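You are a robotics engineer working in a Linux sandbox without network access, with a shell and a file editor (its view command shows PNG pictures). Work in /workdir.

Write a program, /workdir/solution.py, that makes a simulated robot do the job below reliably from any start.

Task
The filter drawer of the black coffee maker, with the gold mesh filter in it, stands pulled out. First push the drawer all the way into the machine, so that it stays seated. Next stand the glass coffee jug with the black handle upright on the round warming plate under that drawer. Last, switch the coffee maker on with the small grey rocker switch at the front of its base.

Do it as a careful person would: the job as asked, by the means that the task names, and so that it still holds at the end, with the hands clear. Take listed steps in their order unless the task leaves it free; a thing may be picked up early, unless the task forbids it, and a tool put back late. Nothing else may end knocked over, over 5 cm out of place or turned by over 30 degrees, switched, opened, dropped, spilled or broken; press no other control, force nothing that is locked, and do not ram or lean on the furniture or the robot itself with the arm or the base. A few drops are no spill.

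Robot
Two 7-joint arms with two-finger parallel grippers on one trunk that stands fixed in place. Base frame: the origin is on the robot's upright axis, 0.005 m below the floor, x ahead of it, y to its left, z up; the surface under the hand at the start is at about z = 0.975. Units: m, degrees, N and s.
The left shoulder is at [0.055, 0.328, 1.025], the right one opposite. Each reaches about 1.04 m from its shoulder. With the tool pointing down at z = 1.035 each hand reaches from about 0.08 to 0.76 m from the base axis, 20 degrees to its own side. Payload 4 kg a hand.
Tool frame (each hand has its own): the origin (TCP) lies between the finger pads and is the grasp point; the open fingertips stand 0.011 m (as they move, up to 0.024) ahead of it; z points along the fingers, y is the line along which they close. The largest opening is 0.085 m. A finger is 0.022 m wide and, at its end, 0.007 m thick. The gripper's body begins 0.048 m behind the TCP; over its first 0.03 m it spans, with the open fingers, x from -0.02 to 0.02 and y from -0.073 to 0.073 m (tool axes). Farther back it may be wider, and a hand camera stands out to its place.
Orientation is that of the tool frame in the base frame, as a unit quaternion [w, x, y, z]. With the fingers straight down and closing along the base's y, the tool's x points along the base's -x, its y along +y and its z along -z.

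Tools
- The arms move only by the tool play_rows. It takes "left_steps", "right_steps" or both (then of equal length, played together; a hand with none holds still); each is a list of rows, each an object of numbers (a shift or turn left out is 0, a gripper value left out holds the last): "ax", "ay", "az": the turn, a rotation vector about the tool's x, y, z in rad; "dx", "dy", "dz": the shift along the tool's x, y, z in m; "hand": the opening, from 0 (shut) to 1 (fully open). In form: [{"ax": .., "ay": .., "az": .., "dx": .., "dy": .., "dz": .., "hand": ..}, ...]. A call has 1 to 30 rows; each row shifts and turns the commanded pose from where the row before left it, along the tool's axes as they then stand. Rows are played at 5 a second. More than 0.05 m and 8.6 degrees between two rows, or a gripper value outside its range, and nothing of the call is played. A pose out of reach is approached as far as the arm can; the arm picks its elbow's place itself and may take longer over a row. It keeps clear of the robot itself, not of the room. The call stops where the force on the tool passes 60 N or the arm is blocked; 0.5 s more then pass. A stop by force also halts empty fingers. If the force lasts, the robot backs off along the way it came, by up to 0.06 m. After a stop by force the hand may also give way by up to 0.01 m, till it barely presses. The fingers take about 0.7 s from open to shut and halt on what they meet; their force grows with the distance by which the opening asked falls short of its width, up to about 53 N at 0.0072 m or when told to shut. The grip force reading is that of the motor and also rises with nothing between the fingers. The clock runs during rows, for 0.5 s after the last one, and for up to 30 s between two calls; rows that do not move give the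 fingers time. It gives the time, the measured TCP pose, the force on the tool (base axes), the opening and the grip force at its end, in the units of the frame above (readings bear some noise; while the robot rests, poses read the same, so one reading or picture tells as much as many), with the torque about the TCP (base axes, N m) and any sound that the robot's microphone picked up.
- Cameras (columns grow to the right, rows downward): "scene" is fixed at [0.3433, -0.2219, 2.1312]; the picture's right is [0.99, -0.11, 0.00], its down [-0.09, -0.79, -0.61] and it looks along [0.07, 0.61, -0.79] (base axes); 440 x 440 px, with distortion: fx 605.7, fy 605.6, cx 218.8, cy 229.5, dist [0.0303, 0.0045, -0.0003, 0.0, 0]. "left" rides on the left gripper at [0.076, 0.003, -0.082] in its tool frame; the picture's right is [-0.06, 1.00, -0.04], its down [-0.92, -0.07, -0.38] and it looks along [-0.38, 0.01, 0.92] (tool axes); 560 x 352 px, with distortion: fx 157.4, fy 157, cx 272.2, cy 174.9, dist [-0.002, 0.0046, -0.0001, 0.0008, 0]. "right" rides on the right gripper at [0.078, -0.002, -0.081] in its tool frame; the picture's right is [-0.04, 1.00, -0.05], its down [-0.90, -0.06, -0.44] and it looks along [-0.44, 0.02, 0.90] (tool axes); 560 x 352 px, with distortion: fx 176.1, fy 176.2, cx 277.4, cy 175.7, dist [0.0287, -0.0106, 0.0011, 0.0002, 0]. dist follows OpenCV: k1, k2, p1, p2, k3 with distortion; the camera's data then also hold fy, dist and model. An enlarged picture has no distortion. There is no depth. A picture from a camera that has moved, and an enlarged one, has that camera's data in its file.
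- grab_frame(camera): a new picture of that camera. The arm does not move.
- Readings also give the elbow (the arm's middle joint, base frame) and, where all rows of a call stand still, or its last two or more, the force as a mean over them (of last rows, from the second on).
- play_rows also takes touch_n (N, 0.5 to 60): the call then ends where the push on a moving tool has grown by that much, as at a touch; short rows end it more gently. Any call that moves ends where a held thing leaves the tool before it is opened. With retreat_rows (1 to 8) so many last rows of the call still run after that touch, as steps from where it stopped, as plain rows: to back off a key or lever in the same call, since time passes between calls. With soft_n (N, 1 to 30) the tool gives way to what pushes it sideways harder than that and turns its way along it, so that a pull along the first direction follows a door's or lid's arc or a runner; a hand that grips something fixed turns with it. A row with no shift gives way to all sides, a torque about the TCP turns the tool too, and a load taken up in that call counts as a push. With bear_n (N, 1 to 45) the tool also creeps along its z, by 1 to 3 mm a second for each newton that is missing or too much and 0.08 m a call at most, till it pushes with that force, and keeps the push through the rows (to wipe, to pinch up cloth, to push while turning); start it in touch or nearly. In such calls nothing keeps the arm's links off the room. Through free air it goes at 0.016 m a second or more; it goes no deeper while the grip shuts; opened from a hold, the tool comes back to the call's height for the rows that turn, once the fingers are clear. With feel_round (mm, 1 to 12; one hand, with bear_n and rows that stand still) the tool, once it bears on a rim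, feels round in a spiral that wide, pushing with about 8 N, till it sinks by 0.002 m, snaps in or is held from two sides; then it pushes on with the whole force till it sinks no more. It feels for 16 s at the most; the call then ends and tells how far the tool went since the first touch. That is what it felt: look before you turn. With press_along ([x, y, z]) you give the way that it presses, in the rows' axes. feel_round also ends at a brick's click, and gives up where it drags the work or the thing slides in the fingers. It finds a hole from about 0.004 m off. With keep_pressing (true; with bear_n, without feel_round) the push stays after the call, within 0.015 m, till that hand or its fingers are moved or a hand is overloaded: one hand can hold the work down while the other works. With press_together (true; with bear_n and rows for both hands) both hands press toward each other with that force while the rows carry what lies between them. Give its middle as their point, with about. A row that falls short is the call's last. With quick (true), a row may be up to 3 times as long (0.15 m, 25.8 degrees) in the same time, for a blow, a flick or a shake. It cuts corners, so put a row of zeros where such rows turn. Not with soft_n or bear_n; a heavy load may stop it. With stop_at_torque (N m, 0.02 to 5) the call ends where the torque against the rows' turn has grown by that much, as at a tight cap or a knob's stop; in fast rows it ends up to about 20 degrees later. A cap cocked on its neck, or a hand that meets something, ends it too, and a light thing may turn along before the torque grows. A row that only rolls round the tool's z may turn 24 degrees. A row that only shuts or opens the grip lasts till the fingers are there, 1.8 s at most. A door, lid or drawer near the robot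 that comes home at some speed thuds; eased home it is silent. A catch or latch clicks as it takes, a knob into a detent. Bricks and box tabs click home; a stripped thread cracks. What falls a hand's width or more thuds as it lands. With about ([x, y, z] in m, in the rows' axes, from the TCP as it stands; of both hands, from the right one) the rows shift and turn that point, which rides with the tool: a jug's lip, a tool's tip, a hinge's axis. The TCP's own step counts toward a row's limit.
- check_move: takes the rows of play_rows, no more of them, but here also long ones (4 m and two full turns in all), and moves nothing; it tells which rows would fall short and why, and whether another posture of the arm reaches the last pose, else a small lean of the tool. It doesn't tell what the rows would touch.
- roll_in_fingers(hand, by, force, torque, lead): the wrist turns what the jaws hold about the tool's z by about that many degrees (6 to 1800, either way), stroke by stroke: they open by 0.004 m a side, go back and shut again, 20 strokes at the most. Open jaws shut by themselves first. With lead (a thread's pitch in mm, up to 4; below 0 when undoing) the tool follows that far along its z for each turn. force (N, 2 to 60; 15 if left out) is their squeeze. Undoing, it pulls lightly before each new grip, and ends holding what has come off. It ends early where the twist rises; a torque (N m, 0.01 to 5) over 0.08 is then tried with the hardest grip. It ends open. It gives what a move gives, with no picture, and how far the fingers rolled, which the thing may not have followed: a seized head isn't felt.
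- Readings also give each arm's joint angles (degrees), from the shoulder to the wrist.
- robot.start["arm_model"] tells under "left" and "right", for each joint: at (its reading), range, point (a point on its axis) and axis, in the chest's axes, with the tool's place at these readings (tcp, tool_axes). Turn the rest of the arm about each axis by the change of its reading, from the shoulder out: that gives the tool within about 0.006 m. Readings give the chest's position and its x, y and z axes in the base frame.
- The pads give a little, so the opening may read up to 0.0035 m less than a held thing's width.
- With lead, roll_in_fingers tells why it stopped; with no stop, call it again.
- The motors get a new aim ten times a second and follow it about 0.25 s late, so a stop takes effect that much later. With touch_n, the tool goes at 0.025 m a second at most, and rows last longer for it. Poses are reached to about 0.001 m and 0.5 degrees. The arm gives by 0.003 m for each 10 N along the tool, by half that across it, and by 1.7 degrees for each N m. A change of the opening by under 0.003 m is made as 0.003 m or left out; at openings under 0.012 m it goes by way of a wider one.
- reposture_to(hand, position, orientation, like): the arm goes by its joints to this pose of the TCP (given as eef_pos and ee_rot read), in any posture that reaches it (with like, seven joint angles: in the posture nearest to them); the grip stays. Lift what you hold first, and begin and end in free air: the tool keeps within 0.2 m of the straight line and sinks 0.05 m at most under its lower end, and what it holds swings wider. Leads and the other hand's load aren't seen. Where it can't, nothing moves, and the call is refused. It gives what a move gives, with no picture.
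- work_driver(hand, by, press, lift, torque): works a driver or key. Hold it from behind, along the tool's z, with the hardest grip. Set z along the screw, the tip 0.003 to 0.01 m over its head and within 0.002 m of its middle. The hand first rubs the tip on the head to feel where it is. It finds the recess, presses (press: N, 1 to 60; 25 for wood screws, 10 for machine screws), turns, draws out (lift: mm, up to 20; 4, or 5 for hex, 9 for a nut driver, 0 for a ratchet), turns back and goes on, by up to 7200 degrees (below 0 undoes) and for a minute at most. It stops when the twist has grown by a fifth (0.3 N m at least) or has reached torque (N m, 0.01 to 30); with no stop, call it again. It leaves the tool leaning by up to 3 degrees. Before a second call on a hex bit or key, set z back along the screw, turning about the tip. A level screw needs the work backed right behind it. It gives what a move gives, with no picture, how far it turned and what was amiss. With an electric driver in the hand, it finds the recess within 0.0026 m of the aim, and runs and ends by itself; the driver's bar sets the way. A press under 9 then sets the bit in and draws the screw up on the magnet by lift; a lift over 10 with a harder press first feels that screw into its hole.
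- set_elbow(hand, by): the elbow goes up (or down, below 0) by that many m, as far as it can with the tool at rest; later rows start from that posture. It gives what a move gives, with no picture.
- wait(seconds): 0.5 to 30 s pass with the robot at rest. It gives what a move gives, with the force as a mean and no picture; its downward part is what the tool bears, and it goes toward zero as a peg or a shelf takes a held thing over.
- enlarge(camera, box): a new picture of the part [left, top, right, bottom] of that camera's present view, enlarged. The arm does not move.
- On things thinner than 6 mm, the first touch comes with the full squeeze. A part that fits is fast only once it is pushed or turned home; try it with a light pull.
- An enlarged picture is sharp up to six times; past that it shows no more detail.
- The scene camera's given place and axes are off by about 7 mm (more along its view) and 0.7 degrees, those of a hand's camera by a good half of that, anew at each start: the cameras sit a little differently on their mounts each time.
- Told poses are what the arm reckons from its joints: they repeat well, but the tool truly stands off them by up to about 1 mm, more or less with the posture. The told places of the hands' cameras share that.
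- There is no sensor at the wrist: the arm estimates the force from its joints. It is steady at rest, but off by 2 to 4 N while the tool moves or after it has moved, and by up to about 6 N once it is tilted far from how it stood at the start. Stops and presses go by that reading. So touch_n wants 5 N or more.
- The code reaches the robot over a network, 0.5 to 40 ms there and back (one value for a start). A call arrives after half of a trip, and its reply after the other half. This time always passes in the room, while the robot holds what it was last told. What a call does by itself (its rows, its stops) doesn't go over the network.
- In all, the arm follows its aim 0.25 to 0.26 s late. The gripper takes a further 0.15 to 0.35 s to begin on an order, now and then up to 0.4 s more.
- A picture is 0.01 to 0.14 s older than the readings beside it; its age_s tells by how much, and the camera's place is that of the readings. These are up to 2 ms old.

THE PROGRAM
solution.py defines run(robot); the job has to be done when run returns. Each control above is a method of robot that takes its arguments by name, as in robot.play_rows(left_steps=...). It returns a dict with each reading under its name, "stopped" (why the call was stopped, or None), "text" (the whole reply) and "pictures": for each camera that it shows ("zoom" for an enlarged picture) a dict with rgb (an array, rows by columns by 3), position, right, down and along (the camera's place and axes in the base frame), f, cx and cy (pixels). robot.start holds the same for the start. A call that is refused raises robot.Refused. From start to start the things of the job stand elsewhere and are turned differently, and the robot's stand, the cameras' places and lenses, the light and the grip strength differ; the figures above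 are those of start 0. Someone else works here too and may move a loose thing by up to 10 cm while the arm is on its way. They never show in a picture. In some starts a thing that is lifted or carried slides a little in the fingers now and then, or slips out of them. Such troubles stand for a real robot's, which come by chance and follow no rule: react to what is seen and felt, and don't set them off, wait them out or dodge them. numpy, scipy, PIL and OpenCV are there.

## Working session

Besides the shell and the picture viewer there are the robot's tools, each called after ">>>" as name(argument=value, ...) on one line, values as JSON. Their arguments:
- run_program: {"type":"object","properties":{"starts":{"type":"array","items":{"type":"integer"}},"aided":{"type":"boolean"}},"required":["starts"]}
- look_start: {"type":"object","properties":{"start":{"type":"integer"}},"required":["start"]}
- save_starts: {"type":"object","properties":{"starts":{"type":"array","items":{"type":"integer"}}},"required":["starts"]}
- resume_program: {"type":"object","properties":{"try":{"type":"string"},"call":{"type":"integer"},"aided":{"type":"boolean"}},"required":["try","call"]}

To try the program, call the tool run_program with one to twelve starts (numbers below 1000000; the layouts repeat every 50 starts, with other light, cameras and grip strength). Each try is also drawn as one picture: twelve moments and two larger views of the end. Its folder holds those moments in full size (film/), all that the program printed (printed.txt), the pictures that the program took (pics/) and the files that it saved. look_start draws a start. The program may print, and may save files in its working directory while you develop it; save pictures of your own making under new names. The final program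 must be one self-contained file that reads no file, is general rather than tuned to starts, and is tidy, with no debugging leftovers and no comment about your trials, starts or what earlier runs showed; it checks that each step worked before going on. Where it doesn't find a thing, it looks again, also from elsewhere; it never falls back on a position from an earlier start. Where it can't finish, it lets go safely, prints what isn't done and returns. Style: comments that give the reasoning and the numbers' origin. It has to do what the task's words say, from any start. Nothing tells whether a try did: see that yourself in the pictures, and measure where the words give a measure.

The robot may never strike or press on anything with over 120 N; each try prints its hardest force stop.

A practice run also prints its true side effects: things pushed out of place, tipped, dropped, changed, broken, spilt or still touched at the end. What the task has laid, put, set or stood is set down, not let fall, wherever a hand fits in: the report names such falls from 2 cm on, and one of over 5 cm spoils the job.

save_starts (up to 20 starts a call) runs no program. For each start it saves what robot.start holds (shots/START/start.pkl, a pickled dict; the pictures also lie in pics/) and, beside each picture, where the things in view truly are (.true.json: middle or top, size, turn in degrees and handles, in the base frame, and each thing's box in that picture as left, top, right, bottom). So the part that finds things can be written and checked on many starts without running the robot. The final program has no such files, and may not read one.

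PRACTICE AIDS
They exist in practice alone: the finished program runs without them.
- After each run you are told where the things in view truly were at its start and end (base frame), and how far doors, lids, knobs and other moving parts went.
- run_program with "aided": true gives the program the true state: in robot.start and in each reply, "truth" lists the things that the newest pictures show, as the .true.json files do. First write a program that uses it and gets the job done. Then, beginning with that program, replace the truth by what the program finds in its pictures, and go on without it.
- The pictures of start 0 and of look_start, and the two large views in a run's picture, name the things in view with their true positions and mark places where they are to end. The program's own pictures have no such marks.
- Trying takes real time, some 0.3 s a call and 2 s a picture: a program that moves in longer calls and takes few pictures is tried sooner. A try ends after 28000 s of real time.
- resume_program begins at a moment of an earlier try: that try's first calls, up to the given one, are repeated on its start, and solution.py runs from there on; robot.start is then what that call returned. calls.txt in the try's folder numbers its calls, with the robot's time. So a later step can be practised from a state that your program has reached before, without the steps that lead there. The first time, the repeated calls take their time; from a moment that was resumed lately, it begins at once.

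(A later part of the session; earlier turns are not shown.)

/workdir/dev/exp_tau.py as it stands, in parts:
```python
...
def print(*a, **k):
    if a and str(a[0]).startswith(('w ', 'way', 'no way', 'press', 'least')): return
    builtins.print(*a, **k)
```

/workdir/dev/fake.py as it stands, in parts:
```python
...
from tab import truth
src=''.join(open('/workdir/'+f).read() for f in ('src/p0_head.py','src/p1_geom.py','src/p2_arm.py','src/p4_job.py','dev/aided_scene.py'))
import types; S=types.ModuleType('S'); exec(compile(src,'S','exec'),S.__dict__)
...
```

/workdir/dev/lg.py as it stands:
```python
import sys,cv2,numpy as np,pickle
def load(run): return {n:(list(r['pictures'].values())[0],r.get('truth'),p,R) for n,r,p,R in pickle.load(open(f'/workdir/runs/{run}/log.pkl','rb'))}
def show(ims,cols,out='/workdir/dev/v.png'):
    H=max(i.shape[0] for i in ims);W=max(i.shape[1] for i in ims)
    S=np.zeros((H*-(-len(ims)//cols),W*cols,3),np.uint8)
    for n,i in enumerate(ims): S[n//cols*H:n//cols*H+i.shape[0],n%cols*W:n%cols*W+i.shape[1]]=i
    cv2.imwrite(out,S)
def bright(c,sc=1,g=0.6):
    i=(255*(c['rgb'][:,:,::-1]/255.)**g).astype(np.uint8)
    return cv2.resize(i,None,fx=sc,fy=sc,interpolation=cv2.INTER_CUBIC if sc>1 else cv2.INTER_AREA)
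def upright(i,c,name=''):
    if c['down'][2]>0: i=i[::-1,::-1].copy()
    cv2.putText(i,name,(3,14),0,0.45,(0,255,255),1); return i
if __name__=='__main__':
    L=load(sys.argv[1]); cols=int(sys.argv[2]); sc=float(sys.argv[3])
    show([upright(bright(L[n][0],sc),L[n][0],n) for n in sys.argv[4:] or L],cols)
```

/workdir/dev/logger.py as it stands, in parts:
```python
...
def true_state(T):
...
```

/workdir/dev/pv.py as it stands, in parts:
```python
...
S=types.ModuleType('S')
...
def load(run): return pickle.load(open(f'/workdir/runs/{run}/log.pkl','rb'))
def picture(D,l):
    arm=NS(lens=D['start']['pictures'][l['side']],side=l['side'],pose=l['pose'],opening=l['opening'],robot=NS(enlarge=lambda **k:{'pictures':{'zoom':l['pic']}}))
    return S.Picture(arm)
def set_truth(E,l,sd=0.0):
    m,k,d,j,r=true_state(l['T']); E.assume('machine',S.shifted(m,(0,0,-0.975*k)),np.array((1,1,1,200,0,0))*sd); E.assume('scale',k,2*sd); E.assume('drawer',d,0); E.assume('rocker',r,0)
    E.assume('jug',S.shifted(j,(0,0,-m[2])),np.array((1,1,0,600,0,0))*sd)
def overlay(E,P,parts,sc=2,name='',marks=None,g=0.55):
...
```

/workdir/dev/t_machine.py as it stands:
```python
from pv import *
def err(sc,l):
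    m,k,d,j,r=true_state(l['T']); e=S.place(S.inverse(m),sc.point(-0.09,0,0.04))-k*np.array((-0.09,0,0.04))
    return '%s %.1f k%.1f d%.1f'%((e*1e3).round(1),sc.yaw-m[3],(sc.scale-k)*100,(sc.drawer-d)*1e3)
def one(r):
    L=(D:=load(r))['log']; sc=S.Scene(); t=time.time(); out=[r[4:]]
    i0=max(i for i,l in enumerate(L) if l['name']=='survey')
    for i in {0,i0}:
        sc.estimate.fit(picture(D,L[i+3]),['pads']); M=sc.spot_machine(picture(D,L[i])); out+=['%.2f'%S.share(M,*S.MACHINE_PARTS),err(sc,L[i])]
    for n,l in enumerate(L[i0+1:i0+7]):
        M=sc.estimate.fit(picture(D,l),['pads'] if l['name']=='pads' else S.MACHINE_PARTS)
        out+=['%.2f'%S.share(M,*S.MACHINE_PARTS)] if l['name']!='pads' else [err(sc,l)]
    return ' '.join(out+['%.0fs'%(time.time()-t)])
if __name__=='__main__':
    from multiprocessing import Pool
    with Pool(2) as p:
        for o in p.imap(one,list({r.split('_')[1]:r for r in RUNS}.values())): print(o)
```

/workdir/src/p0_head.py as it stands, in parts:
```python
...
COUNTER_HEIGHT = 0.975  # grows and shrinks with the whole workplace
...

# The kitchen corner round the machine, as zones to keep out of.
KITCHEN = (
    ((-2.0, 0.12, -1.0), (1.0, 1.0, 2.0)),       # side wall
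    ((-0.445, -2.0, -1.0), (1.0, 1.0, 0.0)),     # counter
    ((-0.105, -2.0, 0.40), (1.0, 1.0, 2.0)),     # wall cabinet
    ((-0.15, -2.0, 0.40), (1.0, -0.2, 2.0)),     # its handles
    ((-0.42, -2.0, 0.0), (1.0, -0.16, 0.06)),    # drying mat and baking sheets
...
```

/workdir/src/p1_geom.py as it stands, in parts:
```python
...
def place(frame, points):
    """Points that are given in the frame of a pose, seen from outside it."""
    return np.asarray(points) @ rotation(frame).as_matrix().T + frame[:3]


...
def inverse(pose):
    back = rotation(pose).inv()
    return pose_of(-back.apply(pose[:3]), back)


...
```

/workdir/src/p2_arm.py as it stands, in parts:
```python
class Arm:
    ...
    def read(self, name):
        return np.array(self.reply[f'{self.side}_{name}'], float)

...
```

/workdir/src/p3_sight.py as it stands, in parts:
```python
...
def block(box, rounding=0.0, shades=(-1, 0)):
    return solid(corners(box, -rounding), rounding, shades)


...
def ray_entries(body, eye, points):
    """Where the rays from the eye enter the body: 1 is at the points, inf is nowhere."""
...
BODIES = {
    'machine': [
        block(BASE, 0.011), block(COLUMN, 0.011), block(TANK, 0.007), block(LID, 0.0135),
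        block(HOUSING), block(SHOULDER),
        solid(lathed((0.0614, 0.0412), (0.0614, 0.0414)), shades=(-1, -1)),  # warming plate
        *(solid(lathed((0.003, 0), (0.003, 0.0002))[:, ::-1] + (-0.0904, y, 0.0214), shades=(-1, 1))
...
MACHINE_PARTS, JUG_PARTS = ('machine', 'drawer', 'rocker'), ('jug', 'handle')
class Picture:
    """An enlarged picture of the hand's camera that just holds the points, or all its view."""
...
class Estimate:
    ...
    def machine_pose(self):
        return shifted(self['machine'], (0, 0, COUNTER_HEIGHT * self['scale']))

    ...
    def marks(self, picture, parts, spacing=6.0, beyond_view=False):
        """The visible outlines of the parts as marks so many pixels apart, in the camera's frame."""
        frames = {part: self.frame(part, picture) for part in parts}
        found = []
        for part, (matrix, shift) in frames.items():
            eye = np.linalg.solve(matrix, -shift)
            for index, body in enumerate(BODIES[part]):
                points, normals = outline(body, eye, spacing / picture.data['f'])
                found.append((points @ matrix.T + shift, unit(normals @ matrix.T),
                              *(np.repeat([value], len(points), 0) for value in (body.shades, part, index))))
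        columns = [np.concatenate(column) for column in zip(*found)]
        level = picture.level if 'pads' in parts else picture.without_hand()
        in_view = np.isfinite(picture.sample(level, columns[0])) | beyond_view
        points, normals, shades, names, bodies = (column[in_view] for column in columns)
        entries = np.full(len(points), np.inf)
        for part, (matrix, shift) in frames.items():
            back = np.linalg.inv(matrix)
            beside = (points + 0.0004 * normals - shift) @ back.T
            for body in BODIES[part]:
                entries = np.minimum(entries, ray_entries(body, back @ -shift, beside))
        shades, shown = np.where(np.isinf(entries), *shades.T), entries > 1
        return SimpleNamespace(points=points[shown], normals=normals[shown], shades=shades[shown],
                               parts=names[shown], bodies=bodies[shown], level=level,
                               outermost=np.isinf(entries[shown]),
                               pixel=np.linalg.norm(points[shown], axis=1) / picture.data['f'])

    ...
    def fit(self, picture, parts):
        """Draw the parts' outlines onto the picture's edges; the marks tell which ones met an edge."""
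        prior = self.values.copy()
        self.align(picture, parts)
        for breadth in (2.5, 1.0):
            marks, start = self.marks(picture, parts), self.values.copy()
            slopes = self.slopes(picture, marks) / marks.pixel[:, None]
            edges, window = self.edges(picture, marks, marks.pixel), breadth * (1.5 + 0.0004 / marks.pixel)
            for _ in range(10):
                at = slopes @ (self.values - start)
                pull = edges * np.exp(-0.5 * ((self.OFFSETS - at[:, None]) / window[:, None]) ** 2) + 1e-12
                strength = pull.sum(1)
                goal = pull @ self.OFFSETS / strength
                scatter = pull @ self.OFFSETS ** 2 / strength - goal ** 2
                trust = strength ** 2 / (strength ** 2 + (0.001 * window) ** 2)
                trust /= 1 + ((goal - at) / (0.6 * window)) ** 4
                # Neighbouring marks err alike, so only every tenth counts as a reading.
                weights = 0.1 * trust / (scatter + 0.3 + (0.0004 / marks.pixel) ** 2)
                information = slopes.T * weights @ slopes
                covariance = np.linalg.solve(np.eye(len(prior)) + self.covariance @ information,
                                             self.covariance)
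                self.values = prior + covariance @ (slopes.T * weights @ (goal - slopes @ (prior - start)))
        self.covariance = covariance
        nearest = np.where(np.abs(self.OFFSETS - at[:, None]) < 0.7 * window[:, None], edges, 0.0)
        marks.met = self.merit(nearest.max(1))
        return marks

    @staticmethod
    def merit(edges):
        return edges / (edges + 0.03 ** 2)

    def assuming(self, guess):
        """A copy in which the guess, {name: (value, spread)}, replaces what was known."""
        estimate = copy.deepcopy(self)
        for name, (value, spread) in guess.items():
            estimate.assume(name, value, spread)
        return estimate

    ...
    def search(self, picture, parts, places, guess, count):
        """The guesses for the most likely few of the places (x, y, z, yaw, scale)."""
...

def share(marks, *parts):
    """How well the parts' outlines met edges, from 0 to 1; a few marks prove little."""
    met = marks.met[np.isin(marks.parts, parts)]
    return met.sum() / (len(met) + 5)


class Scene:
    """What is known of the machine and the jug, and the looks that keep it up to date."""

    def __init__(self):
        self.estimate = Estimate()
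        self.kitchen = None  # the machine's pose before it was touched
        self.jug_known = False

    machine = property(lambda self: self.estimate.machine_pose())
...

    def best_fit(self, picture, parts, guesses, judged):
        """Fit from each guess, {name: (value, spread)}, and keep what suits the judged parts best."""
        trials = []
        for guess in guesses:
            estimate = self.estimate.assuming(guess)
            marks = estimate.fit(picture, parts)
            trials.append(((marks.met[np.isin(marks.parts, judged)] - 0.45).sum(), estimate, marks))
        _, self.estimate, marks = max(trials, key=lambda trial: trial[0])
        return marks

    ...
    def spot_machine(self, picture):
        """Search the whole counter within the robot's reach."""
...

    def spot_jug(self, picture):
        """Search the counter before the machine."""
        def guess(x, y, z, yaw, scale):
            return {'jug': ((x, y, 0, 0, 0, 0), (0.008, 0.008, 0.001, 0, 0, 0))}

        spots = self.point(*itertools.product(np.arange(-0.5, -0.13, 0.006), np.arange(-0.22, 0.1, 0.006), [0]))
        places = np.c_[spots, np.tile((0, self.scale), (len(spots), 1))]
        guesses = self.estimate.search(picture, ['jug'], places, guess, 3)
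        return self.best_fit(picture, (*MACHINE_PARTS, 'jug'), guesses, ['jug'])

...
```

>>> run_program(starts=[5], aided=true)

```text
start 5: the program ran to its end; ended at 4 s after 8 calls; force stops 0; side effects: none; picture: runs/024_start5/film.png
truly, at the start (base frame, m): filter drawer middle [0.494, 0.504, 1.124], slid to 0.1163 (shut 0.0, open 0.121); coffee carafe middle [0.297, 0.492, 0.959], turned -145.0 degrees; warming plate top [0.632, 0.519, 0.93], turned -84.0 degrees; coffee maker switch middle [0.546, 0.51, 0.91], turned to -12.0 degrees (shut -12.0, open 12.0); round storage lid middle [0.666, -0.428, 0.975], turned -83.0 degrees; plastic bowl lid middle [0.696, -0.247, 1.019], turned 96.0 degrees; dish rack middle [0.688, -0.353, 0.961], turned -84.0 degrees; dishwasher latch middle [0.339, -0.227, 0.782], slid to 0.0 (shut 0.0, open 0.053); mesh coffee filter middle [0.514, 0.506, 1.138], turned -84.0 degrees; floral pot lid middle [0.456, 0.22, 0.991], turned -84.0 degrees; wooden drain board middle [0.693, -0.351, 0.896], turned -84.0 degrees; glass turntable plate middle [0.495, 0.002, 0.958], turned -84.0 degrees; glass turntable plate middle [0.495, 0.005, 0.948], turned -84.0 degrees; stemless wine glass middle [0.687, -0.149, 0.948], turned -83.0 degrees; tub lid middle [0.755, -0.394, 0.983], turned -84.0 degrees; dishwasher program dial middle [0.33, -0.433, 0.715], turned to 0.0 degrees (shut 0.0, open 180.0)
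truly, at the end (base frame, m): filter drawer middle [0.494, 0.504, 1.124], slid to 0.1163 (shut 0.0, open 0.121); coffee carafe middle [0.297, 0.492, 0.959], turned -145.0 degrees; warming plate top [0.632, 0.519, 0.93], turned -84.0 degrees; coffee maker switch middle [0.546, 0.51, 0.91], turned to -12.0 degrees (shut -12.0, open 12.0); mug middle [0.641, 0.191, 1.33], turned -94.0 degrees; round storage lid middle [0.666, -0.428, 0.975], turned -83.0 degrees; plastic bowl lid middle [0.696, -0.247, 1.019], turned 96.0 degrees; dish rack middle [0.688, -0.353, 0.961], turned -84.0 degrees; dishwasher latch middle [0.339, -0.227, 0.782], slid to 0.0 (shut 0.0, open 0.053); wooden drain board middle [0.693, -0.351, 0.896], turned -84.0 degrees; glass turntable plate middle [0.495, 0.002, 0.958], turned -84.0 degrees; glass turntable plate middle [0.495, 0.005, 0.948], turned -84.0 degrees; stemless wine glass middle [0.687, -0.149, 0.948], turned -83.0 degrees; tub lid middle [0.755, -0.394, 0.983], turned -84.0 degrees; floral pot lid middle [0.456, 0.22, 0.991], turned -84.0 degrees; ceramic fish middle [0.745, -0.259, 1.319], turned -84.0 degrees
truly, parts that move: filter drawer slides from 0 (shut) to 121 (open) mm: 116.3 at the start, 116.3 to 116.3 on the way, 116.3 at the end; coffee maker switch turns from -12 (shut) to 12 (open) degrees: -12 at the start, -12 to -12 on the way, -12 at the end; dishwasher latch slides from 0 (shut) to 53 (open) mm: 0 at the start, 0 to 0 on the way, 0 at the end; dishwasher program dial turns from 0 (shut) to 180 (open) degrees: 0 at the start, 0 to 0 on the way, 0 at the end; cup cupboard left door turns from 0 (shut) to 86 (open) degrees: 0 at the start, 0 to 0 on the way, 0 at the end
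True
```

>>> run_program(starts=[6,17,30,37,8,13,24], aided=true)

```text
start 6: the program ran to its end; ended at 4 s after 9 calls; force stops 0; side effects: none; picture: runs/025_start6/film.png
truly, at the start (base frame, m): filter drawer middle [0.588, 0.469, 1.082], slid to 0.1073 (shut 0.0, open 0.117); coffee carafe middle [0.401, 0.474, 0.923], turned -47.0 degrees; warming plate top [0.718, 0.48, 0.895], turned -85.0 degrees; coffee maker switch middle [0.634, 0.473, 0.876], turned to -12.0 degrees (shut -12.0, open 12.0); mesh coffee filter middle [0.608, 0.471, 1.095], turned -85.0 degrees; glass turntable plate middle [0.575, -0.015, 0.921], turned -85.0 degrees; glass turntable plate middle [0.575, -0.012, 0.911], turned -85.0 degrees; floral pot lid middle [0.542, 0.197, 0.954], turned -85.0 degrees; baking sheet middle [0.567, 0.074, 0.894], turned -84.0 degrees; baking sheet middle [0.567, 0.077, 0.883], turned -85.0 degrees; baking sheet middle [0.567, 0.081, 0.872], turned -87.0 degrees; drying mat middle [0.591, 0.059, 0.86], turned -85.0 degrees; water tank middle [0.729, 0.373, 0.983], turned -85.0 degrees
truly, at the end (base frame, m): filter drawer middle [0.588, 0.469, 1.082], slid to 0.1073 (shut 0.0, open 0.117); coffee carafe middle [0.401, 0.474, 0.923], turned -47.0 degrees; warming plate top [0.718, 0.48, 0.895], turned -85.0 degrees; coffee maker switch middle [0.634, 0.473, 0.876], turned to -12.0 degrees (shut -12.0, open 12.0); glass turntable plate middle [0.575, -0.015, 0.921], turned -85.0 degrees; glass turntable plate middle [0.575, -0.012, 0.911], turned -85.0 degrees; floral pot lid middle [0.542, 0.197, 0.954], turned -85.0 degrees; baking sheet middle [0.567, 0.074, 0.894], turned -84.0 degrees; baking sheet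 middle [0.567, 0.077, 0.883], turned -85.0 degrees; baking sheet middle [0.567, 0.081, 0.872], turned -87.0 degrees; mug middle [0.729, 0.166, 1.283], turned -129.0 degrees; drying mat middle [0.591, 0.059, 0.86], turned -85.0 degrees; cup cupboard left door middle [0.634, 0.364, 1.614], turned to 0.0 degrees (shut 0.0, open 86.0)
truly, parts that move: filter drawer slides from 0 (shut) to 117 (open) mm: 107.3 at the start, 107.3 to 107.3 on the way, 107.3 at the end; coffee maker switch turns from -12 (shut) to 12 (open) degrees: -12 at the start, -12 to -12 on the way, -12 at the end; cup cupboard left door turns from 0 (shut) to 86 (open) degrees: 0 at the start, 0 to 0 on the way, 0 at the end
True

start 17: the program ran to its end; ended at 20 s after 10 calls; force stops 0; side effects: none; picture: runs/025_start17/film.png
truly, at the start (base frame, m): filter drawer middle [0.578, 0.466, 1.087], slid to 0.1021 (shut 0.0, open 0.119); coffee carafe middle [0.531, 0.457, 0.925], turned 169.0 degrees; warming plate top [0.703, 0.478, 0.897], turned -84.0 degrees; coffee maker switch middle [0.618, 0.47, 0.877], turned to -12.0 degrees (shut -12.0, open 12.0); mesh coffee filter middle [0.598, 0.468, 1.101], turned -84.0 degrees; glass turntable plate middle [0.562, -0.027, 0.924], turned -84.0 degrees; glass turntable plate middle [0.562, -0.023, 0.914], turned -84.0 degrees; floral pot lid middle [0.526, 0.189, 0.958], turned -84.0 degrees; baking sheet middle [0.553, 0.064, 0.896], turned -83.0 degrees; baking sheet middle [0.553, 0.067, 0.885], turned -84.0 degrees; baking sheet middle [0.553, 0.071, 0.874], turned -86.0 degrees; drying mat middle [0.579, 0.048, 0.861], turned -84.0 degrees
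truly, at the end (base frame, m): filter drawer middle [0.578, 0.466, 1.087], slid to 0.1021 (shut 0.0, open 0.119); coffee carafe middle [0.531, 0.457, 0.925], turned 169.0 degrees; warming plate top [0.703, 0.478, 0.897], turned -84.0 degrees; coffee maker switch middle [0.618, 0.47, 0.877], turned to -12.0 degrees (shut -12.0, open 12.0); glass turntable plate middle [0.562, -0.027, 0.924], turned -84.0 degrees; glass turntable plate middle [0.562, -0.023, 0.914], turned -84.0 degrees; floral pot lid middle [0.526, 0.189, 0.958], turned -84.0 degrees; baking sheet middle [0.553, 0.064, 0.896], turned -83.0 degrees; baking sheet middle [0.553, 0.067, 0.885], turned -84.0 degrees; mug middle [0.702, 0.185, 1.29], turned -151.0 degrees; baking sheet middle [0.553, 0.071, 0.874], turned -86.0 degrees; drying mat middle [0.579, 0.048, 0.861], turned -84.0 degrees; cup cupboard left door middle [0.619, 0.359, 1.629], turned to 0.0 degrees (shut 0.0, open 86.0)
truly, parts that move: filter drawer slides from 0 (shut) to 119 (open) mm: 102.1 at the start, 102.1 to 102.1 on the way, 102.1 at the end; coffee maker switch turns from -12 (shut) to 12 (open) degrees: -12 at the start, -12 to -12 on the way, -12 at the end; cup cupboard left door turns from 0 (shut) to 86 (open) degrees: 0 at the start, 0 to 0 on the way, 0 at the end
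True

start 30: the program ran to its end; ended at 19 s after 8 calls; force stops 0; side effects: none; picture: runs/025_start30/film.png
truly, at the start (base frame, m): filter drawer middle [0.659, 0.375, 1.116], slid to 0.1184 (shut 0.0, open 0.121); coffee carafe middle [0.467, 0.4, 0.952], turned -178.0 degrees; warming plate top [0.8, 0.36, 0.923], turned -96.0 degrees; coffee maker switch middle [0.714, 0.369, 0.903], turned to -12.0 degrees (shut -12.0, open 12.0); glass turntable plate middle [0.56, -0.117, 0.949], turned -96.0 degrees; glass turntable plate middle [0.561, -0.113, 0.939], turned -96.0 degrees; dishwasher latch middle [0.361, -0.307, 0.775], slid to 0.0 (shut 0.0, open 0.053); plastic bowl lid middle [0.706, -0.4, 1.012], turned 92.0 degrees; round storage lid middle [0.641, -0.56, 0.968], turned -96.0 degrees; dish rack middle [0.677, -0.501, 0.952], turned -96.0 degrees; stemless wine glass middle [0.715, -0.276, 0.941], turned -96.0 degrees; mesh coffee filter middle [0.68, 0.372, 1.13], turned -96.0 degrees; wooden drain board middle [0.682, -0.499, 0.889], turned -96.0 degrees; baking sheet middle [0.57, -0.023, 0.921], turned -95.0 degrees; baking sheet middle [0.569, -0.022, 0.909], turned -95.0 degrees; drying mat middle [0.591, -0.043, 0.886], turned -96.0 degrees
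truly, at the end (base frame, m): filter drawer middle [0.659, 0.375, 1.116], slid to 0.1184 (shut 0.0, open 0.121); coffee carafe middle [0.467, 0.4, 0.952], turned -178.0 degrees; warming plate top [0.8, 0.36, 0.923], turned -96.0 degrees; coffee maker switch middle [0.714, 0.369, 0.903], turned to -12.0 degrees (shut -12.0, open 12.0); glass turntable plate middle [0.56, -0.117, 0.949], turned -96.0 degrees; glass turntable plate middle [0.561, -0.113, 0.939], turned -96.0 degrees; dishwasher latch middle [0.361, -0.307, 0.775], slid to 0.0 (shut 0.0, open 0.053); plastic bowl lid middle [0.706, -0.4, 1.012], turned 92.0 degrees; round storage lid middle [0.641, -0.56, 0.968], turned -96.0 degrees; dish rack middle [0.677, -0.501, 0.952], turned -96.0 degrees; stemless wine glass middle [0.715, -0.276, 0.941], turned -96.0 degrees; wooden drain board middle [0.682, -0.499, 0.889], turned -96.0 degrees; ceramic fish middle [0.751, -0.421, 1.314], turned -96.0 degrees; baking sheet middle [0.57, -0.023, 0.921], turned -95.0 degrees; baking sheet middle [0.569, -0.022, 0.909], turned -95.0 degrees; drying mat middle [0.591, -0.043, 0.886], turned -96.0 degrees
truly, parts that move: filter drawer slides from 0 (shut) to 121 (open) mm: 118.4 at the start, 118.4 to 118.4 on the way, 118.4 at the end; coffee maker switch turns from -12 (shut) to 12 (open) degrees: -12 at the start, -12 to -12 on the way, -12 at the end; dishwasher latch slides from 0 (shut) to 53 (open) mm: 0 at the start, 0 to 0 on the way, 0 at the end; dishwasher stop button slides from 0 (shut) to 3 (open) mm: -0 at the start, -0 to -0 on the way, -0 at the end
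True

start 37: the program ran to its end; ended at 6 s after 10 calls; force stops 0; side effects: none; picture: runs/025_start37/film.png
truly, at the start (base frame, m): filter drawer middle [0.858, -0.139, 1.232], slid to 0.1277 (shut 0.0, open 0.133); coffee carafe middle [0.695, -0.018, 1.051], turned -55.0 degrees; coffee maker switch middle [0.902, -0.176, 0.997], turned to -12.0 degrees (shut -12.0, open 12.0); baking sheet middle [0.53, -0.447, 1.018], turned -128.0 degrees; glass turntable plate middle [0.466, -0.526, 1.048], turned -129.0 degrees; glass turntable plate middle [0.468, -0.523, 1.037], turned -129.0 degrees; baking sheet middle [0.533, -0.444, 1.005], turned -129.0 degrees; baking sheet middle [0.535, -0.441, 0.993], turned -131.0 degrees; floral pot lid middle [0.608, -0.328, 1.084], turned -129.0 degrees; drying mat middle [0.537, -0.479, 0.979], turned -129.0 degrees; dishwasher latch middle [0.165, -0.58, 0.856], slid to 0.0 (shut 0.0, open 0.059)
truly, at the end (base frame, m): filter drawer middle [0.858, -0.139, 1.232], slid to 0.1277 (shut 0.0, open 0.133); coffee carafe middle [0.695, -0.018, 1.051], turned -55.0 degrees; warming plate top [0.976, -0.236, 1.019], turned -129.0 degrees; coffee maker switch middle [0.902, -0.176, 0.997], turned to -12.0 degrees (shut -12.0, open 12.0); baking sheet middle [0.53, -0.447, 1.018], turned -128.0 degrees; glass turntable plate middle [0.466, -0.526, 1.048], turned -129.0 degrees; glass turntable plate middle [0.468, -0.523, 1.037], turned -129.0 degrees; baking sheet middle [0.533, -0.444, 1.005], turned -129.0 degrees; baking sheet middle [0.535, -0.441, 0.993], turned -131.0 degrees; floral pot lid middle [0.608, -0.328, 1.084], turned -129.0 degrees; drying mat middle [0.537, -0.479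, 0.979], turned -129.0 degrees; dishwasher latch middle [0.165, -0.58, 0.856], slid to 0.0 (shut 0.0, open 0.059)
truly, parts that move: filter drawer slides from 0 (shut) to 133 (open) mm: 127.7 at the start, 127.7 to 127.7 on the way, 127.7 at the end; coffee maker switch turns from -12 (shut) to 12 (open) degrees: -12 at the start, -12 to -12 on the way, -12 at the end; dishwasher latch slides from 0 (shut) to 59 (open) mm: 0 at the start, 0 to 0 on the way, 0 at the end
True

start 8: the program ran to its end; ended at 5 s after 9 calls; force stops 0; side effects: none; picture: runs/025_start8/film.png
truly, at the start (base frame, m): filter drawer middle [0.56, 0.442, 1.245], slid to 0.1246 (shut 0.0, open 0.134); coffee carafe middle [0.487, 0.41, 1.062], turned -116.0 degrees; coffee maker switch middle [0.614, 0.443, 1.008], turned to -12.0 degrees (shut -12.0, open 12.0); floral pot lid middle [0.487, 0.135, 1.095], turned -89.0 degrees; mesh coffee filter middle [0.583, 0.443, 1.26], turned -89.0 degrees; glass turntable plate middle [0.507, -0.11, 1.059], turned -89.0 degrees; glass turntable plate middle [0.506, -0.106, 1.048], turned -89.0 degrees; stemless wine glass middle [0.689, -0.283, 1.05], turned -89.0 degrees; plastic bowl lid middle [0.701, -0.402, 1.13], turned 91.0 degrees; water tank middle [0.715, 0.32, 1.132], turned -89.0 degrees; dish rack middle [0.681, -0.521, 1.066], turned -89.0 degrees; baking sheet middle [0.505, -0.007, 1.029], turned -88.0 degrees; round storage lid middle [0.648, -0.582, 1.08], turned -90.0 degrees; drying mat middle [0.53, -0.027, 0.99], turned -89.0 degrees; baking sheet middle [0.505, -0.003, 1.016], turned -89.0 degrees; baking sheet middle [0.505, 0.001, 1.004], turned -91.0 degrees
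truly, at the end (base frame, m): filter drawer middle [0.56, 0.442, 1.245], slid to 0.1246 (shut 0.0, open 0.134); coffee carafe middle [0.487, 0.41, 1.062], turned -116.0 degrees; warming plate top [0.711, 0.444, 1.03], turned -89.0 degrees; coffee maker switch middle [0.614, 0.443, 1.008], turned to -12.0 degrees (shut -12.0, open 12.0); glass turntable plate middle [0.507, -0.11, 1.059], turned -89.0 degrees; glass turntable plate middle [0.506, -0.106, 1.048], turned -89.0 degrees; stemless wine glass middle [0.689, -0.283, 1.05], turned -89.0 degrees; plastic bowl lid middle [0.701, -0.402, 1.13], turned 91.0 degrees; floral pot lid middle [0.487, 0.135, 1.095], turned -89.0 degrees; dish rack middle [0.681, -0.521, 1.066], turned -89.0 degrees; baking sheet middle [0.505, -0.007, 1.029], turned -88.0 degrees; round storage lid middle [0.648, -0.582, 1.08], turned -90.0 degrees; drying mat middle [0.53, -0.027, 0.99], turned -89.0 degrees; baking sheet middle [0.505, -0.003, 1.016], turned -89.0 degrees; baking sheet middle [0.505, 0.001, 1.004], turned -91.0 degrees; mesh coffee filter middle [0.583, 0.443, 1.26], turned -89.0 degrees
truly, parts that move: filter drawer slides from 0 (shut) to 134 (open) mm: 124.6 at the start, 124.6 to 124.6 on the way, 124.6 at the end; coffee maker switch turns from -12 (shut) to 12 (open) degrees: -12 at the start, -12 to -12 on the way, -12 at the end
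True

start 13: the program ran to its end; ended at 5 s after 9 calls; force stops 0; side effects: none; picture: runs/025_start13/film.png
truly, at the start (base frame, m): filter drawer middle [0.621, 0.448, 1.241], slid to 0.1286 (shut 0.0, open 0.134); coffee carafe middle [0.533, 0.459, 1.058], turned 103.0 degrees; coffee maker switch middle [0.679, 0.446, 1.004], turned to -12.0 degrees (shut -12.0, open 12.0); floral pot lid middle [0.536, 0.141, 1.094], turned -92.0 degrees; dishwasher latch middle [0.338, -0.329, 0.862], slid to 0.0 (shut 0.0, open 0.059); glass turntable plate middle [0.544, -0.104, 1.058], turned -92.0 degrees; glass turntable plate middle [0.544, -0.1, 1.047], turned -92.0 degrees; mesh coffee filter middle [0.644, 0.448, 1.257], turned -92.0 degrees; plastic bowl lid middle [0.727, -0.402, 1.126], turned 88.0 degrees; dishwasher stop button middle [0.313, -0.244, 0.784], slid to -0.0 (shut 0.0, open 0.003); dishwasher hot wash button middle [0.314, -0.208, 0.784], slid to -0.0 (shut 0.0, open 0.003); dish rack middle [0.702, -0.521, 1.062], turned -92.0 degrees; dishwasher heated dry button middle [0.315, -0.171, 0.784], slid to -0.0 (shut 0.0, open 0.003); round storage lid middle [0.664, -0.592, 1.077], turned -92.0 degrees; baking sheet middle [0.548, -0.001, 1.027], turned -90.0 degrees; baking sheet middle [0.546, 0.009, 1.001], turned -94.0 degrees
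truly, at the end (base frame, m): filter drawer middle [0.621, 0.448, 1.241], slid to 0.1286 (shut 0.0, open 0.134); coffee carafe middle [0.533, 0.459, 1.058], turned 103.0 degrees; warming plate top [0.776, 0.443, 1.026], turned -92.0 degrees; coffee maker switch middle [0.679, 0.446, 1.004], turned to -12.0 degrees (shut -12.0, open 12.0); dishwasher latch middle [0.338, -0.329, 0.862], slid to 0.0 (shut 0.0, open 0.059); glass turntable plate middle [0.544, -0.104, 1.058], turned -92.0 degrees; glass turntable plate middle [0.544, -0.1, 1.047], turned -92.0 degrees; plastic bowl lid middle [0.727, -0.402, 1.126], turned 88.0 degrees; dishwasher stop button middle [0.313, -0.244, 0.784], slid to -0.0 (shut 0.0, open 0.003); floral pot lid middle [0.536, 0.141, 1.094], turned -92.0 degrees; dishwasher hot wash button middle [0.314, -0.208, 0.784], slid to -0.0 (shut 0.0, open 0.003); dish rack middle [0.702, -0.521, 1.062], turned -92.0 degrees; dishwasher heated dry button middle [0.315, -0.171, 0.784], slid to -0.0 (shut 0.0, open 0.003); round storage lid middle [0.664, -0.592, 1.077], turned -92.0 degrees; baking sheet middle [0.548, -0.001, 1.027], turned -90.0 degrees; stemless wine glass middle [0.756, -0.283, 1.046], turned -61.0 degrees
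truly, parts that move: filter drawer slides from 0 (shut) to 134 (open) mm: 128.6 at the start, 128.6 to 128.6 on the way, 128.6 at the end; coffee maker switch turns from -12 (shut) to 12 (open) degrees: -12 at the start, -12 to -12 on the way, -12 at the end; dishwasher latch slides from 0 (shut) to 59 (open) mm: 0 at the start, 0 to 0 on the way, 0 at the end; dishwasher stop button slides from 0 (shut) to 3 (open) mm: -0 at the start, -0 to -0 on the way, -0 at the end; dishwasher hot wash button slides from 0 (shut) to 3 (open) mm: -0 at the start, -0 to -0 on the way, -0 at the end; dishwasher heated dry button slides from 0 (shut) to 3 (open) mm: -0 at the start, -0 to -0 on the way, -0 at the end
True

start 24: the program ran to its end; ended at 5 s after 10 calls; force stops 0; side effects: none; picture: runs/025_start24/film.png
truly, at the start (base frame, m): filter drawer middle [0.549, 0.442, 1.09], slid to 0.1083 (shut 0.0, open 0.117); coffee carafe middle [0.434, 0.394, 0.93], turned -11.0 degrees; warming plate top [0.68, 0.441, 0.902], turned -90.0 degrees; coffee maker switch middle [0.595, 0.441, 0.882], turned to -12.0 degrees (shut -12.0, open 12.0); mesh coffee filter middle [0.568, 0.441, 1.103], turned -90.0 degrees; glass turntable plate middle [0.49, -0.043, 0.929], turned -90.0 degrees; glass turntable plate middle [0.49, -0.039, 0.919], turned -90.0 degrees; floral pot lid middle [0.477, 0.172, 0.96], turned -91.0 degrees; baking sheet middle [0.491, 0.047, 0.902], turned -89.0 degrees; baking sheet middle [0.491, 0.051, 0.89], turned -90.0 degrees; baking sheet middle [0.49, 0.056, 0.879], turned -93.0 degrees; drying mat middle [0.513, 0.031, 0.866], turned -90.0 degrees; water tank middle [0.681, 0.332, 0.991], turned -90.0 degrees
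truly, at the end (base frame, m): filter drawer middle [0.549, 0.442, 1.09], slid to 0.1083 (shut 0.0, open 0.117); coffee carafe middle [0.434, 0.394, 0.93], turned -11.0 degrees; warming plate top [0.68, 0.441, 0.902], turned -90.0 degrees; coffee maker switch middle [0.595, 0.441, 0.882], turned to -12.0 degrees (shut -12.0, open 12.0); glass turntable plate middle [0.49, -0.043, 0.929], turned -90.0 degrees; glass turntable plate middle [0.49, -0.039, 0.919], turned -90.0 degrees; floral pot lid middle [0.477, 0.172, 0.96], turned -91.0 degrees; mug middle [0.673, 0.129, 1.291], turned -146.0 degrees; baking sheet middle [0.491, 0.047, 0.902], turned -89.0 degrees; baking sheet middle [0.491, 0.051, 0.89], turned -90.0 degrees; baking sheet middle [0.49, 0.056, 0.879], turned -93.0 degrees; cup cupboard left door middle [0.585, 0.332, 1.625], turned to 0.0 degrees (shut 0.0, open 86.0); drying mat middle [0.513, 0.031, 0.866], turned -90.0 degrees; mesh coffee filter middle [0.568, 0.441, 1.103], turned -90.0 degrees; cup cupboard right door middle [0.583, -0.031, 1.625], turned to 0.0 degrees (shut 0.0, open 100.0)
truly, parts that move: filter drawer slides from 0 (shut) to 117 (open) mm: 108.3 at the start, 108.3 to 108.3 on the way, 108.3 at the end; coffee maker switch turns from -12 (shut) to 12 (open) degrees: -12 at the start, -12 to -12 on the way, -12 at the end; cup cupboard left door turns from 0 (shut) to 86 (open) degrees: 0 at the start, 0 to 0 on the way, 0 at the end; cup cupboard right door turns from 0 (shut) to 100 (open) degrees: 0 at the start, 0 to 0 on the way, 0 at the end
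True
```

```bash
cd /workdir/dev; cat > t_search.py <<'E'
from pv import *
from t_machine import err
def surveys():
    out=[]
    for r in sorted(p.split('/')[-2] for p in glob.glob('/workdir/runs/02[45]*/log.pkl')): out+=[(r,1,0),(r,5,0)]
    for r in ('011_start39','012_start12','021_start27','012_start34','022_start1','022_start19','018_start0','017_start18'): out.append((r,0,3))
    return out
def one(a):
    r,i,p=a; L=(D:=load(r))['log']; sc=S.Scene(); t=time.time(); out=[r]
    sc.estimate.fit(picture(D,L[p]),['pads']); P=picture(D,L[i]); M=sc.spot_machine(P); out+=['%.2f'%S.share(M,*S.MACHINE_PARTS),err(sc,L[i])]
    m,k,d,j,_=true_state(L[i]['T'])
    out+=[' '.join('(%d %d %d %.0f)'%(1e3*(g['machine'][0][0]-m[0]),1e3*(g['machine'][0][1]-m[1]),g['machine'][0][3]-m[3],100*(g['scale'][0]-k)) for g in sc.guesses[:2])]
    return ' '.join(out+['%.0fs'%(time.time()-t)]),overlay(sc.estimate,P,S.MACHINE_PARTS,1.2,r,M)[:,:450]
if __name__=='__main__':
    from multiprocessing import Pool
    ims=[]
    with Pool(2) as p:
        for o,im in p.imap(one,surveys()): print(o,flush=True); ims.append(im)
    show(ims[0:16:2],4)
E
OMP_NUM_THREADS=1 timeout 560 python3 t_search.py
```

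```text
024_start5 0.73 [ 19.7   9.6 -17.6] 3.3 k-1.4 d-5.6 (-22 12 9 1) (17 96 17 -2) 8s
024_start5 0.74 [-1.9  0.1 -1.9] 0.3 k-0.4 d-5.4 (-2 -1 1 -0) (17 68 9 -2) 8s
025_start13 0.80 [-5.2  1.2 -2. ] 2.8 k-0.8 d-5.3 (94 4 1 -4) (14 18 1 3) 8s
025_start13 0.70 [-3.4 14.1 -4.1] 9.5 k-0.9 d-6.6 (-5 32 9 -1) (34 32 9 -1) 8s
025_start17 0.70 [ 94.1  13.  -35.3] -4.1 k-4.6 d7.2 (47 95 18 -4) (27 11 -5 -3) 7s
025_start17 0.69 [ 42.7  21.3 -23.4] 3.9 k-3.4 d5.4 (47 109 18 -4) (27 39 2 -3) 8s
025_start24 0.76 [-5.1  5.4 -2.2] 4.3 k0.0 d-5.3 (10 22 0 -2) (30 92 16 -4) 8s
025_start24 0.70 [ 34.8  62.  -36.8] -8.0 k-3.5 d-1.8 (10 50 8 -4) (30 120 24 -4) 8s
025_start30 0.86 [ 7.9  4.3 -7.7] 0.0 k-1.2 d-7.2 (49 87 21 -2) (69 73 13 -5) 8s
025_start30 0.76 [ 7.9 16.9 -7.6] 5.6 k-1.1 d-8.3 (-30 17 13 1) (29 87 21 -2) 8s
025_start37 0.67 [27.1 -9.5 -6.1] 6.4 k-1.1 d-5.3 (-66 81 7 3) (13 -2 31 -3) 8s
025_start37 0.80 [-9.1  0.6 -2.3] 1.4 k-0.6 d-5.9 (13 -16 7 -3) (113 -86 0 -3) 8s
025_start6 0.83 [-0.3  4.5 -6.3] 2.8 k-0.7 d-2.2 (-7 8 2 -0) (32 22 -5 -3) 8s
025_start6 0.79 [-4.3  0.2 -1.7] 1.0 k-0.4 d-2.9 (32 50 2 -3) (-7 36 10 -0) 8s
025_start8 0.75 [-8.1  1.2 -0.7] 3.9 k0.4 d-5.2 (-20 88 23 -2) (-20 4 7 1) 8s
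025_start8 0.71 [-2.8  5.3  0.7] 12.2 k0.1 d2.3 (0 46 0 0) (0 32 15 0) 8s
011_start39 0.70 [4.8 1.8 1.1] -1.2 k-0.9 d0.8 (-68 22 19 2) (11 -5 -4 -1) 8s
012_start12 0.79 [ 3.5 -1.9  1.7] -0.2 k-0.6 d3.2 (-2 -7 0 -1) (-42 20 16 2) 9s
021_start27 0.77 [11.6  5.9 -7.1] -2.0 k-1.2 d1.0 (14 5 -3 -2) (-45 19 4 1) 8s
012_start34 0.68 [ 19.   10.4 -11. ] -4.3 k-2.5 d-7.1 (22 10 -5 -3) (42 80 10 -3) 8s
022_start1 0.77 [-3.3 -6.1  4.8] -0.2 k-0.9 d4.2 (0 10 11 -1) (0 24 -4 -1) 8s
022_start19 0.77 [-5.7  1.6  3.4] 5.6 k-1.0 d-5.9 (-12 18 3 -1) (-52 4 27 -1) 8s
018_start0 0.83 [ 1.  -0.8 -0.3] -0.1 k-0.1 d1.7 (-12 -3 0 0) (87 80 8 -1) 8s
017_start18 0.80 [-0.7 -0.4  1.6] 0.2 k-0.7 d-0.6 (-16 -4 -1 -1) (83 -18 22 -10) 8s
```

View /workdir/dev/v.png

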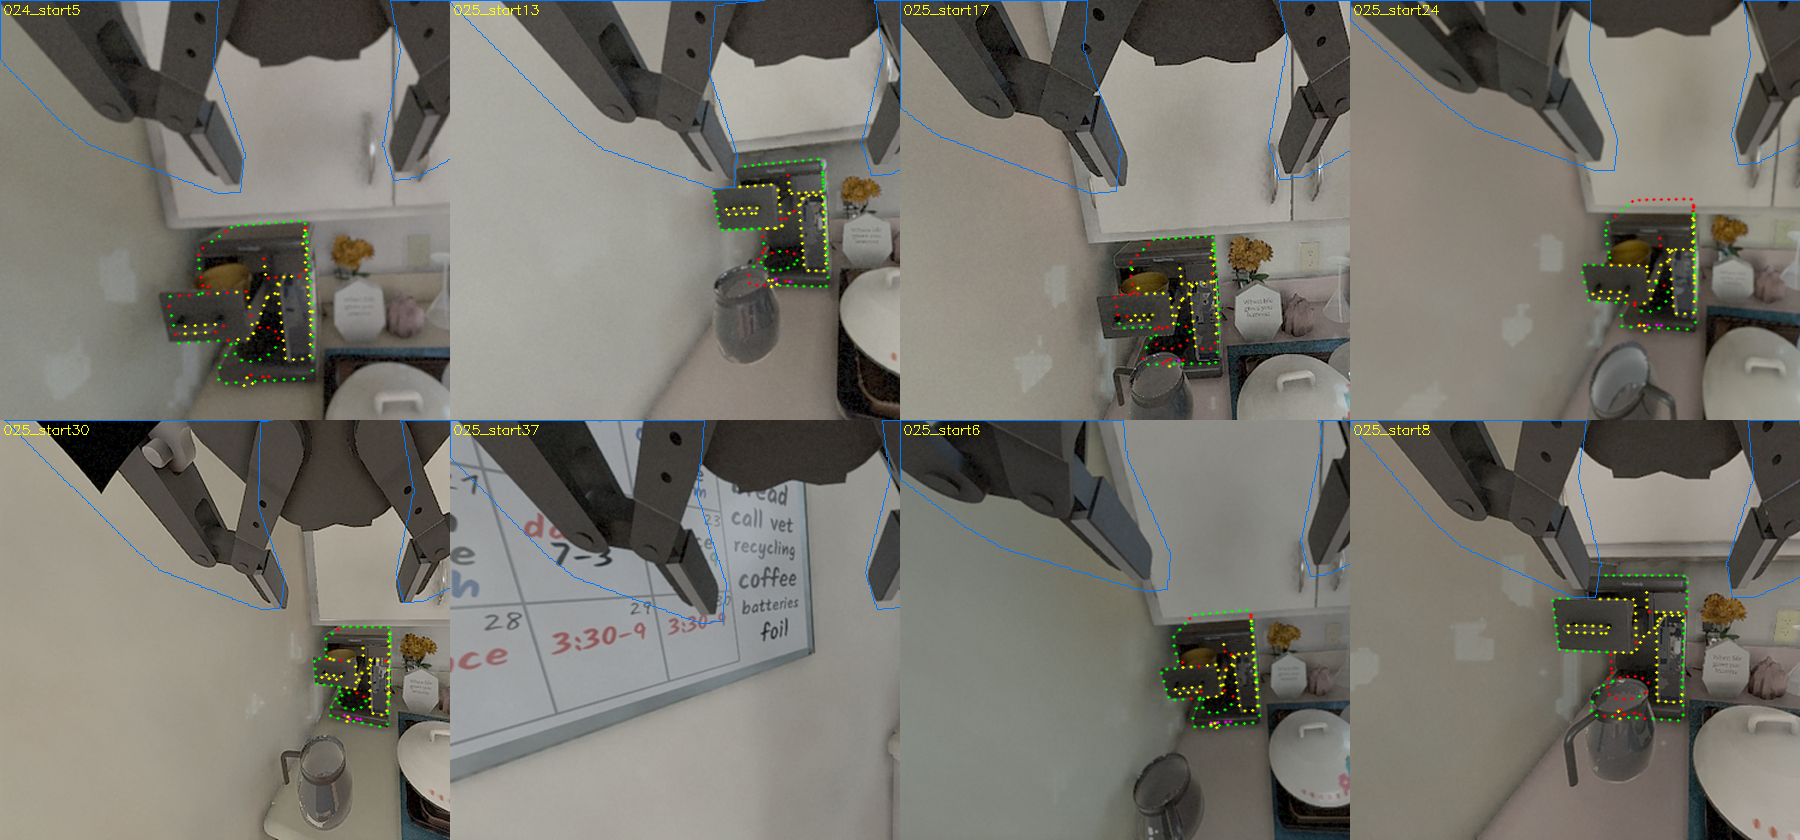

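```bash
cd /workdir; python3 - <<'E'
s=open('src/p0_head.py').read()
s=s.replace("""# The kitchen corner round the machine, as zones to keep out of.
KITCHEN = (
""","""# The kitchen corner round the machine, as zones to keep out of.
CABINET = ((-0.105, -2.0, 0.40), (1.0, 1.0, 2.0))
KITCHEN = (
""").replace("    ((-0.105, -2.0, 0.40), (1.0, 1.0, 2.0)),     # wall cabinet\n","    CABINET,\n")
open('src/p0_head.py','w').write(s)
s=open('src/p3_sight.py').read()
s=s.replace("""            for body in BODIES[part]:
                entries = np.minimum(entries, ray_entries(body, back @ -shift, beside))
""","""            for body in BODIES[part]:
                entries = np.minimum(entries, ray_entries(body, back @ -shift, beside))
            if part == 'machine':  # from above, the wall cabinet hides the back of the lid
                entries[ray_entries(block(CABINET), back @ -shift, beside) < 1] = 0.0
""")
a=s.index("    def best_fit("); b=s.index("    def spot_jug")
s=s[:a]+'''    def try_guesses(self, picture, parts, guesses, judged):
        """Fit from each guess and keep what suits the judged parts best; gives all fits, the best first."""
        fits = [self.estimate.assuming(guess).fit(picture, parts) for guess in guesses]
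        return sorted(fits, key=lambda fit: -fit.evidence(judged))

    def see_pads(self, arm):
        pads = np.concatenate([body.corners for body in BODIES['pads']])
        self.estimate.fit(Picture(arm, place(arm.pose, 1.3 * pads)), ['pads'])

    def machine_guess(self, x, y, z, yaw, scale):
        return {'machine': ((x, y, 0, yaw, 0, 0), (0.025, 0.02, 0.007, 5, 0, 0)),
                'scale': (scale, 0.02), 'drawer': (0.122, 0.008)}

    def spot_machine(self, picture):
        """Search the whole counter within the robot's reach."""
        grid = itertools.product(np.arange(0.55, 1.1, 0.025), np.arange(-0.7, 0.7, 0.016),
                                 range(-50, 51, 10), np.arange(0.85, 1.05, 0.02))
        places = np.array([(x, y, COUNTER_HEIGHT * scale, yaw, scale) for x, y, yaw, scale in grid])
        return self.estimate.search(picture, MACHINE_PARTS, places, self.machine_guess, 20)

    def settle_machine(self, picture, guesses):
        for count in (20, 5, 3):
            fits = self.try_guesses(picture, MACHINE_PARTS, guesses[:count], MACHINE_PARTS)
            guesses = [self.machine_guess(*fit['machine'][:4], fit['scale']) for fit in fits]
        self.estimate, self.fits = fits[0], fits

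'''+s[b:]
s=s.replace("""        marks.met = self.merit(nearest.max(1))
        return marks

    @staticmethod
    def merit(edges):
        return edges / (edges + 0.03 ** 2)
""","""        marks.met = nearest.max(1) / (nearest.max(1) + 0.03 ** 2)
        self.fitted = marks
        return self

    def share(self, parts):
        \"\"\"How well the parts' outlines met edges in the last fit, from 0 to 1; a few marks prove little.\"\"\"
        met = self.fitted.met[np.isin(self.fitted.parts, parts)]
        return met.sum() / (len(met) + 5)

    def evidence(self, parts):
        \"\"\"How many more of the parts' marks met an edge than would by chance.\"\"\"
        return (self.fitted.met[np.isin(self.fitted.parts, parts)] - 0.45).sum()
""")
a=s.index("def share(marks"); b=s.index("class Scene")
s=s[:a]+s[b:]
open('src/p3_sight.py','w').write(s)
E
cd dev; cat > t_search.py <<'E'
from pv import *
import os
def err(E,l):
    m,k,d,j,r=true_state(l['T']); M=E.machine_pose(); e=S.place(S.inverse(m),S.place(M,E['scale']*np.array((-0.09,0,0.04))))-k*np.array((-0.09,0,0.04))
    return '%s %.1f k%.1f d%.1f'%((e*1e3).round(1),M[3]-m[3],(E['scale']-k)*100,(E['drawer']-d)*1e3)
def one(r):
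    L=(D:=load(r))['log']; sc=S.Scene(); t=time.time(); out=[r]; MP=S.MACHINE_PARTS
    sc.estimate.fit(picture(D,L[0]),['pads']); g=sc.spot_machine(picture(D,L[1])); P=picture(D,L[2]); sc.settle_machine(P,g)
    out+=['%.2f'%sc.estimate.share(MP),err(sc.estimate,L[2]),str([round(f.evidence(MP)) for f in sc.fits])]
    im=overlay(sc.estimate,P,MP,1.6,r,sc.estimate.fitted)[:,200:700]
    T=S.copy.deepcopy(sc.estimate); set_truth(T,L[2],0.002); T.fit(P,MP); out+=['true %d'%T.evidence(MP)]
    for l in L[3:5]: out+=['%.2f'%sc.estimate.fit(picture(D,l),MP).share(MP)]
    return ' '.join(out+[err(sc.estimate,L[2]),'%.0fs'%(time.time()-t)]),im
if __name__=='__main__':
    from multiprocessing import Pool
    ims=[]
    with Pool(2) as p:
        for o,im in p.imap(one,sorted(p.split('/')[-2] for p in glob.glob('/workdir/runs/02[45]*/log.pkl'))): print(o,flush=True); ims.append(im)
    show(ims,4)
E
OMP_NUM_THREADS=1 timeout 560 python3 t_search.py
```

```text
024_start5 0.85 [ 2.4  0.7 -1.2] 0.3 k-0.3 d-1.0 [116, 114, 114] true 115 0.85 0.86 [ 3.3  0.9 -1.2] 0.3 k-0.3 d-0.2 7s
025_start13 0.77 [-2.5  1.1  1.4] 2.2 k-0.4 d0.3 [112, 109, 104] true 132 0.64 0.80 [-1.6  1.2  2.7] 2.3 k-0.3 d1.9 7s/workdir/src/p3_sight.py:290: RuntimeWarning: Mean of empty slice.
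  return np.nan_to_num(np.tanh((outside - inside) / 0.4)).mean(1)
numpy/_core/_methods.py:136: RuntimeWarning: invalid value encountered in divide
  ret = um.true_divide(
/workdir/src/p3_sight.py:290: RuntimeWarning: Mean of empty slice.
  return np.nan_to_num(np.tanh((outside - inside) / 0.4)).mean(1)
numpy/_core/_methods.py:136: RuntimeWarning: invalid value encountered in divide
  ret = um.true_divide(
multiprocessing.pool.RemoteTraceback: 
"""
Traceback (most recent call last):
  File "/workdir/dev/t_search.py", line 8, in one
    sc.estimate.fit(picture(D,L[0]),['pads']); g=sc.spot_machine(picture(D,L[1])); P=picture(D,L[2]); sc.settle_machine(P,g)
                                                                                                      ~~~~~~~~~~~~~~~~~^^^^^
  File "/workdir/src/p3_sight.py", line 372, in settle_machine
    fits = self.try_guesses(picture, MACHINE_PARTS, guesses[:count], MACHINE_PARTS)
  File "/workdir/src/p3_sight.py", line 352, in try_guesses
    fits = [self.estimate.assuming(guess).fit(picture, parts) for guess in guesses]
            ~~~~~~~~~~~~~~~~~~~~~~~~~~~~~~~~~^^^^^^^^^^^^^^^^
  File "/workdir/src/p3_sight.py", line 239, in fit
    self.align(picture, parts)
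    ~~~~~~~~~~^^^^^^^^^^^^^^^^
  File "/workdir/src/p3_sight.py", line 224, in align
    shows = np.abs(patterns * sizes).max(0) > 1.5
            ~~~~~~~~~~~~~~~~~~~~~~~~~~~~^^^
ValueError: zero-size array to reduction operation maximum which has no identity
"""

The above exception was the direct cause of the following exception:

Traceback (most recent call last):
  File "/workdir/dev/t_search.py", line 18, in <module>
    for o,im in p.imap(one,sorted(p.split('/')[-2] for p in glob.glob('/workdir/runs/02[45]*/log.pkl'))): print(o,flush=True); ims.append(im)
                ~~~~~~^^^^^^^^^^^^^^^^^^^^^^^^^^^^^^^^^^^^^^^^^^^^^^^^^^^^^^^^^^^^^^^^^^^^^^^^^^^^^^^^^^
ValueError: zero-size array to reduction operation maximum which has no identity
```

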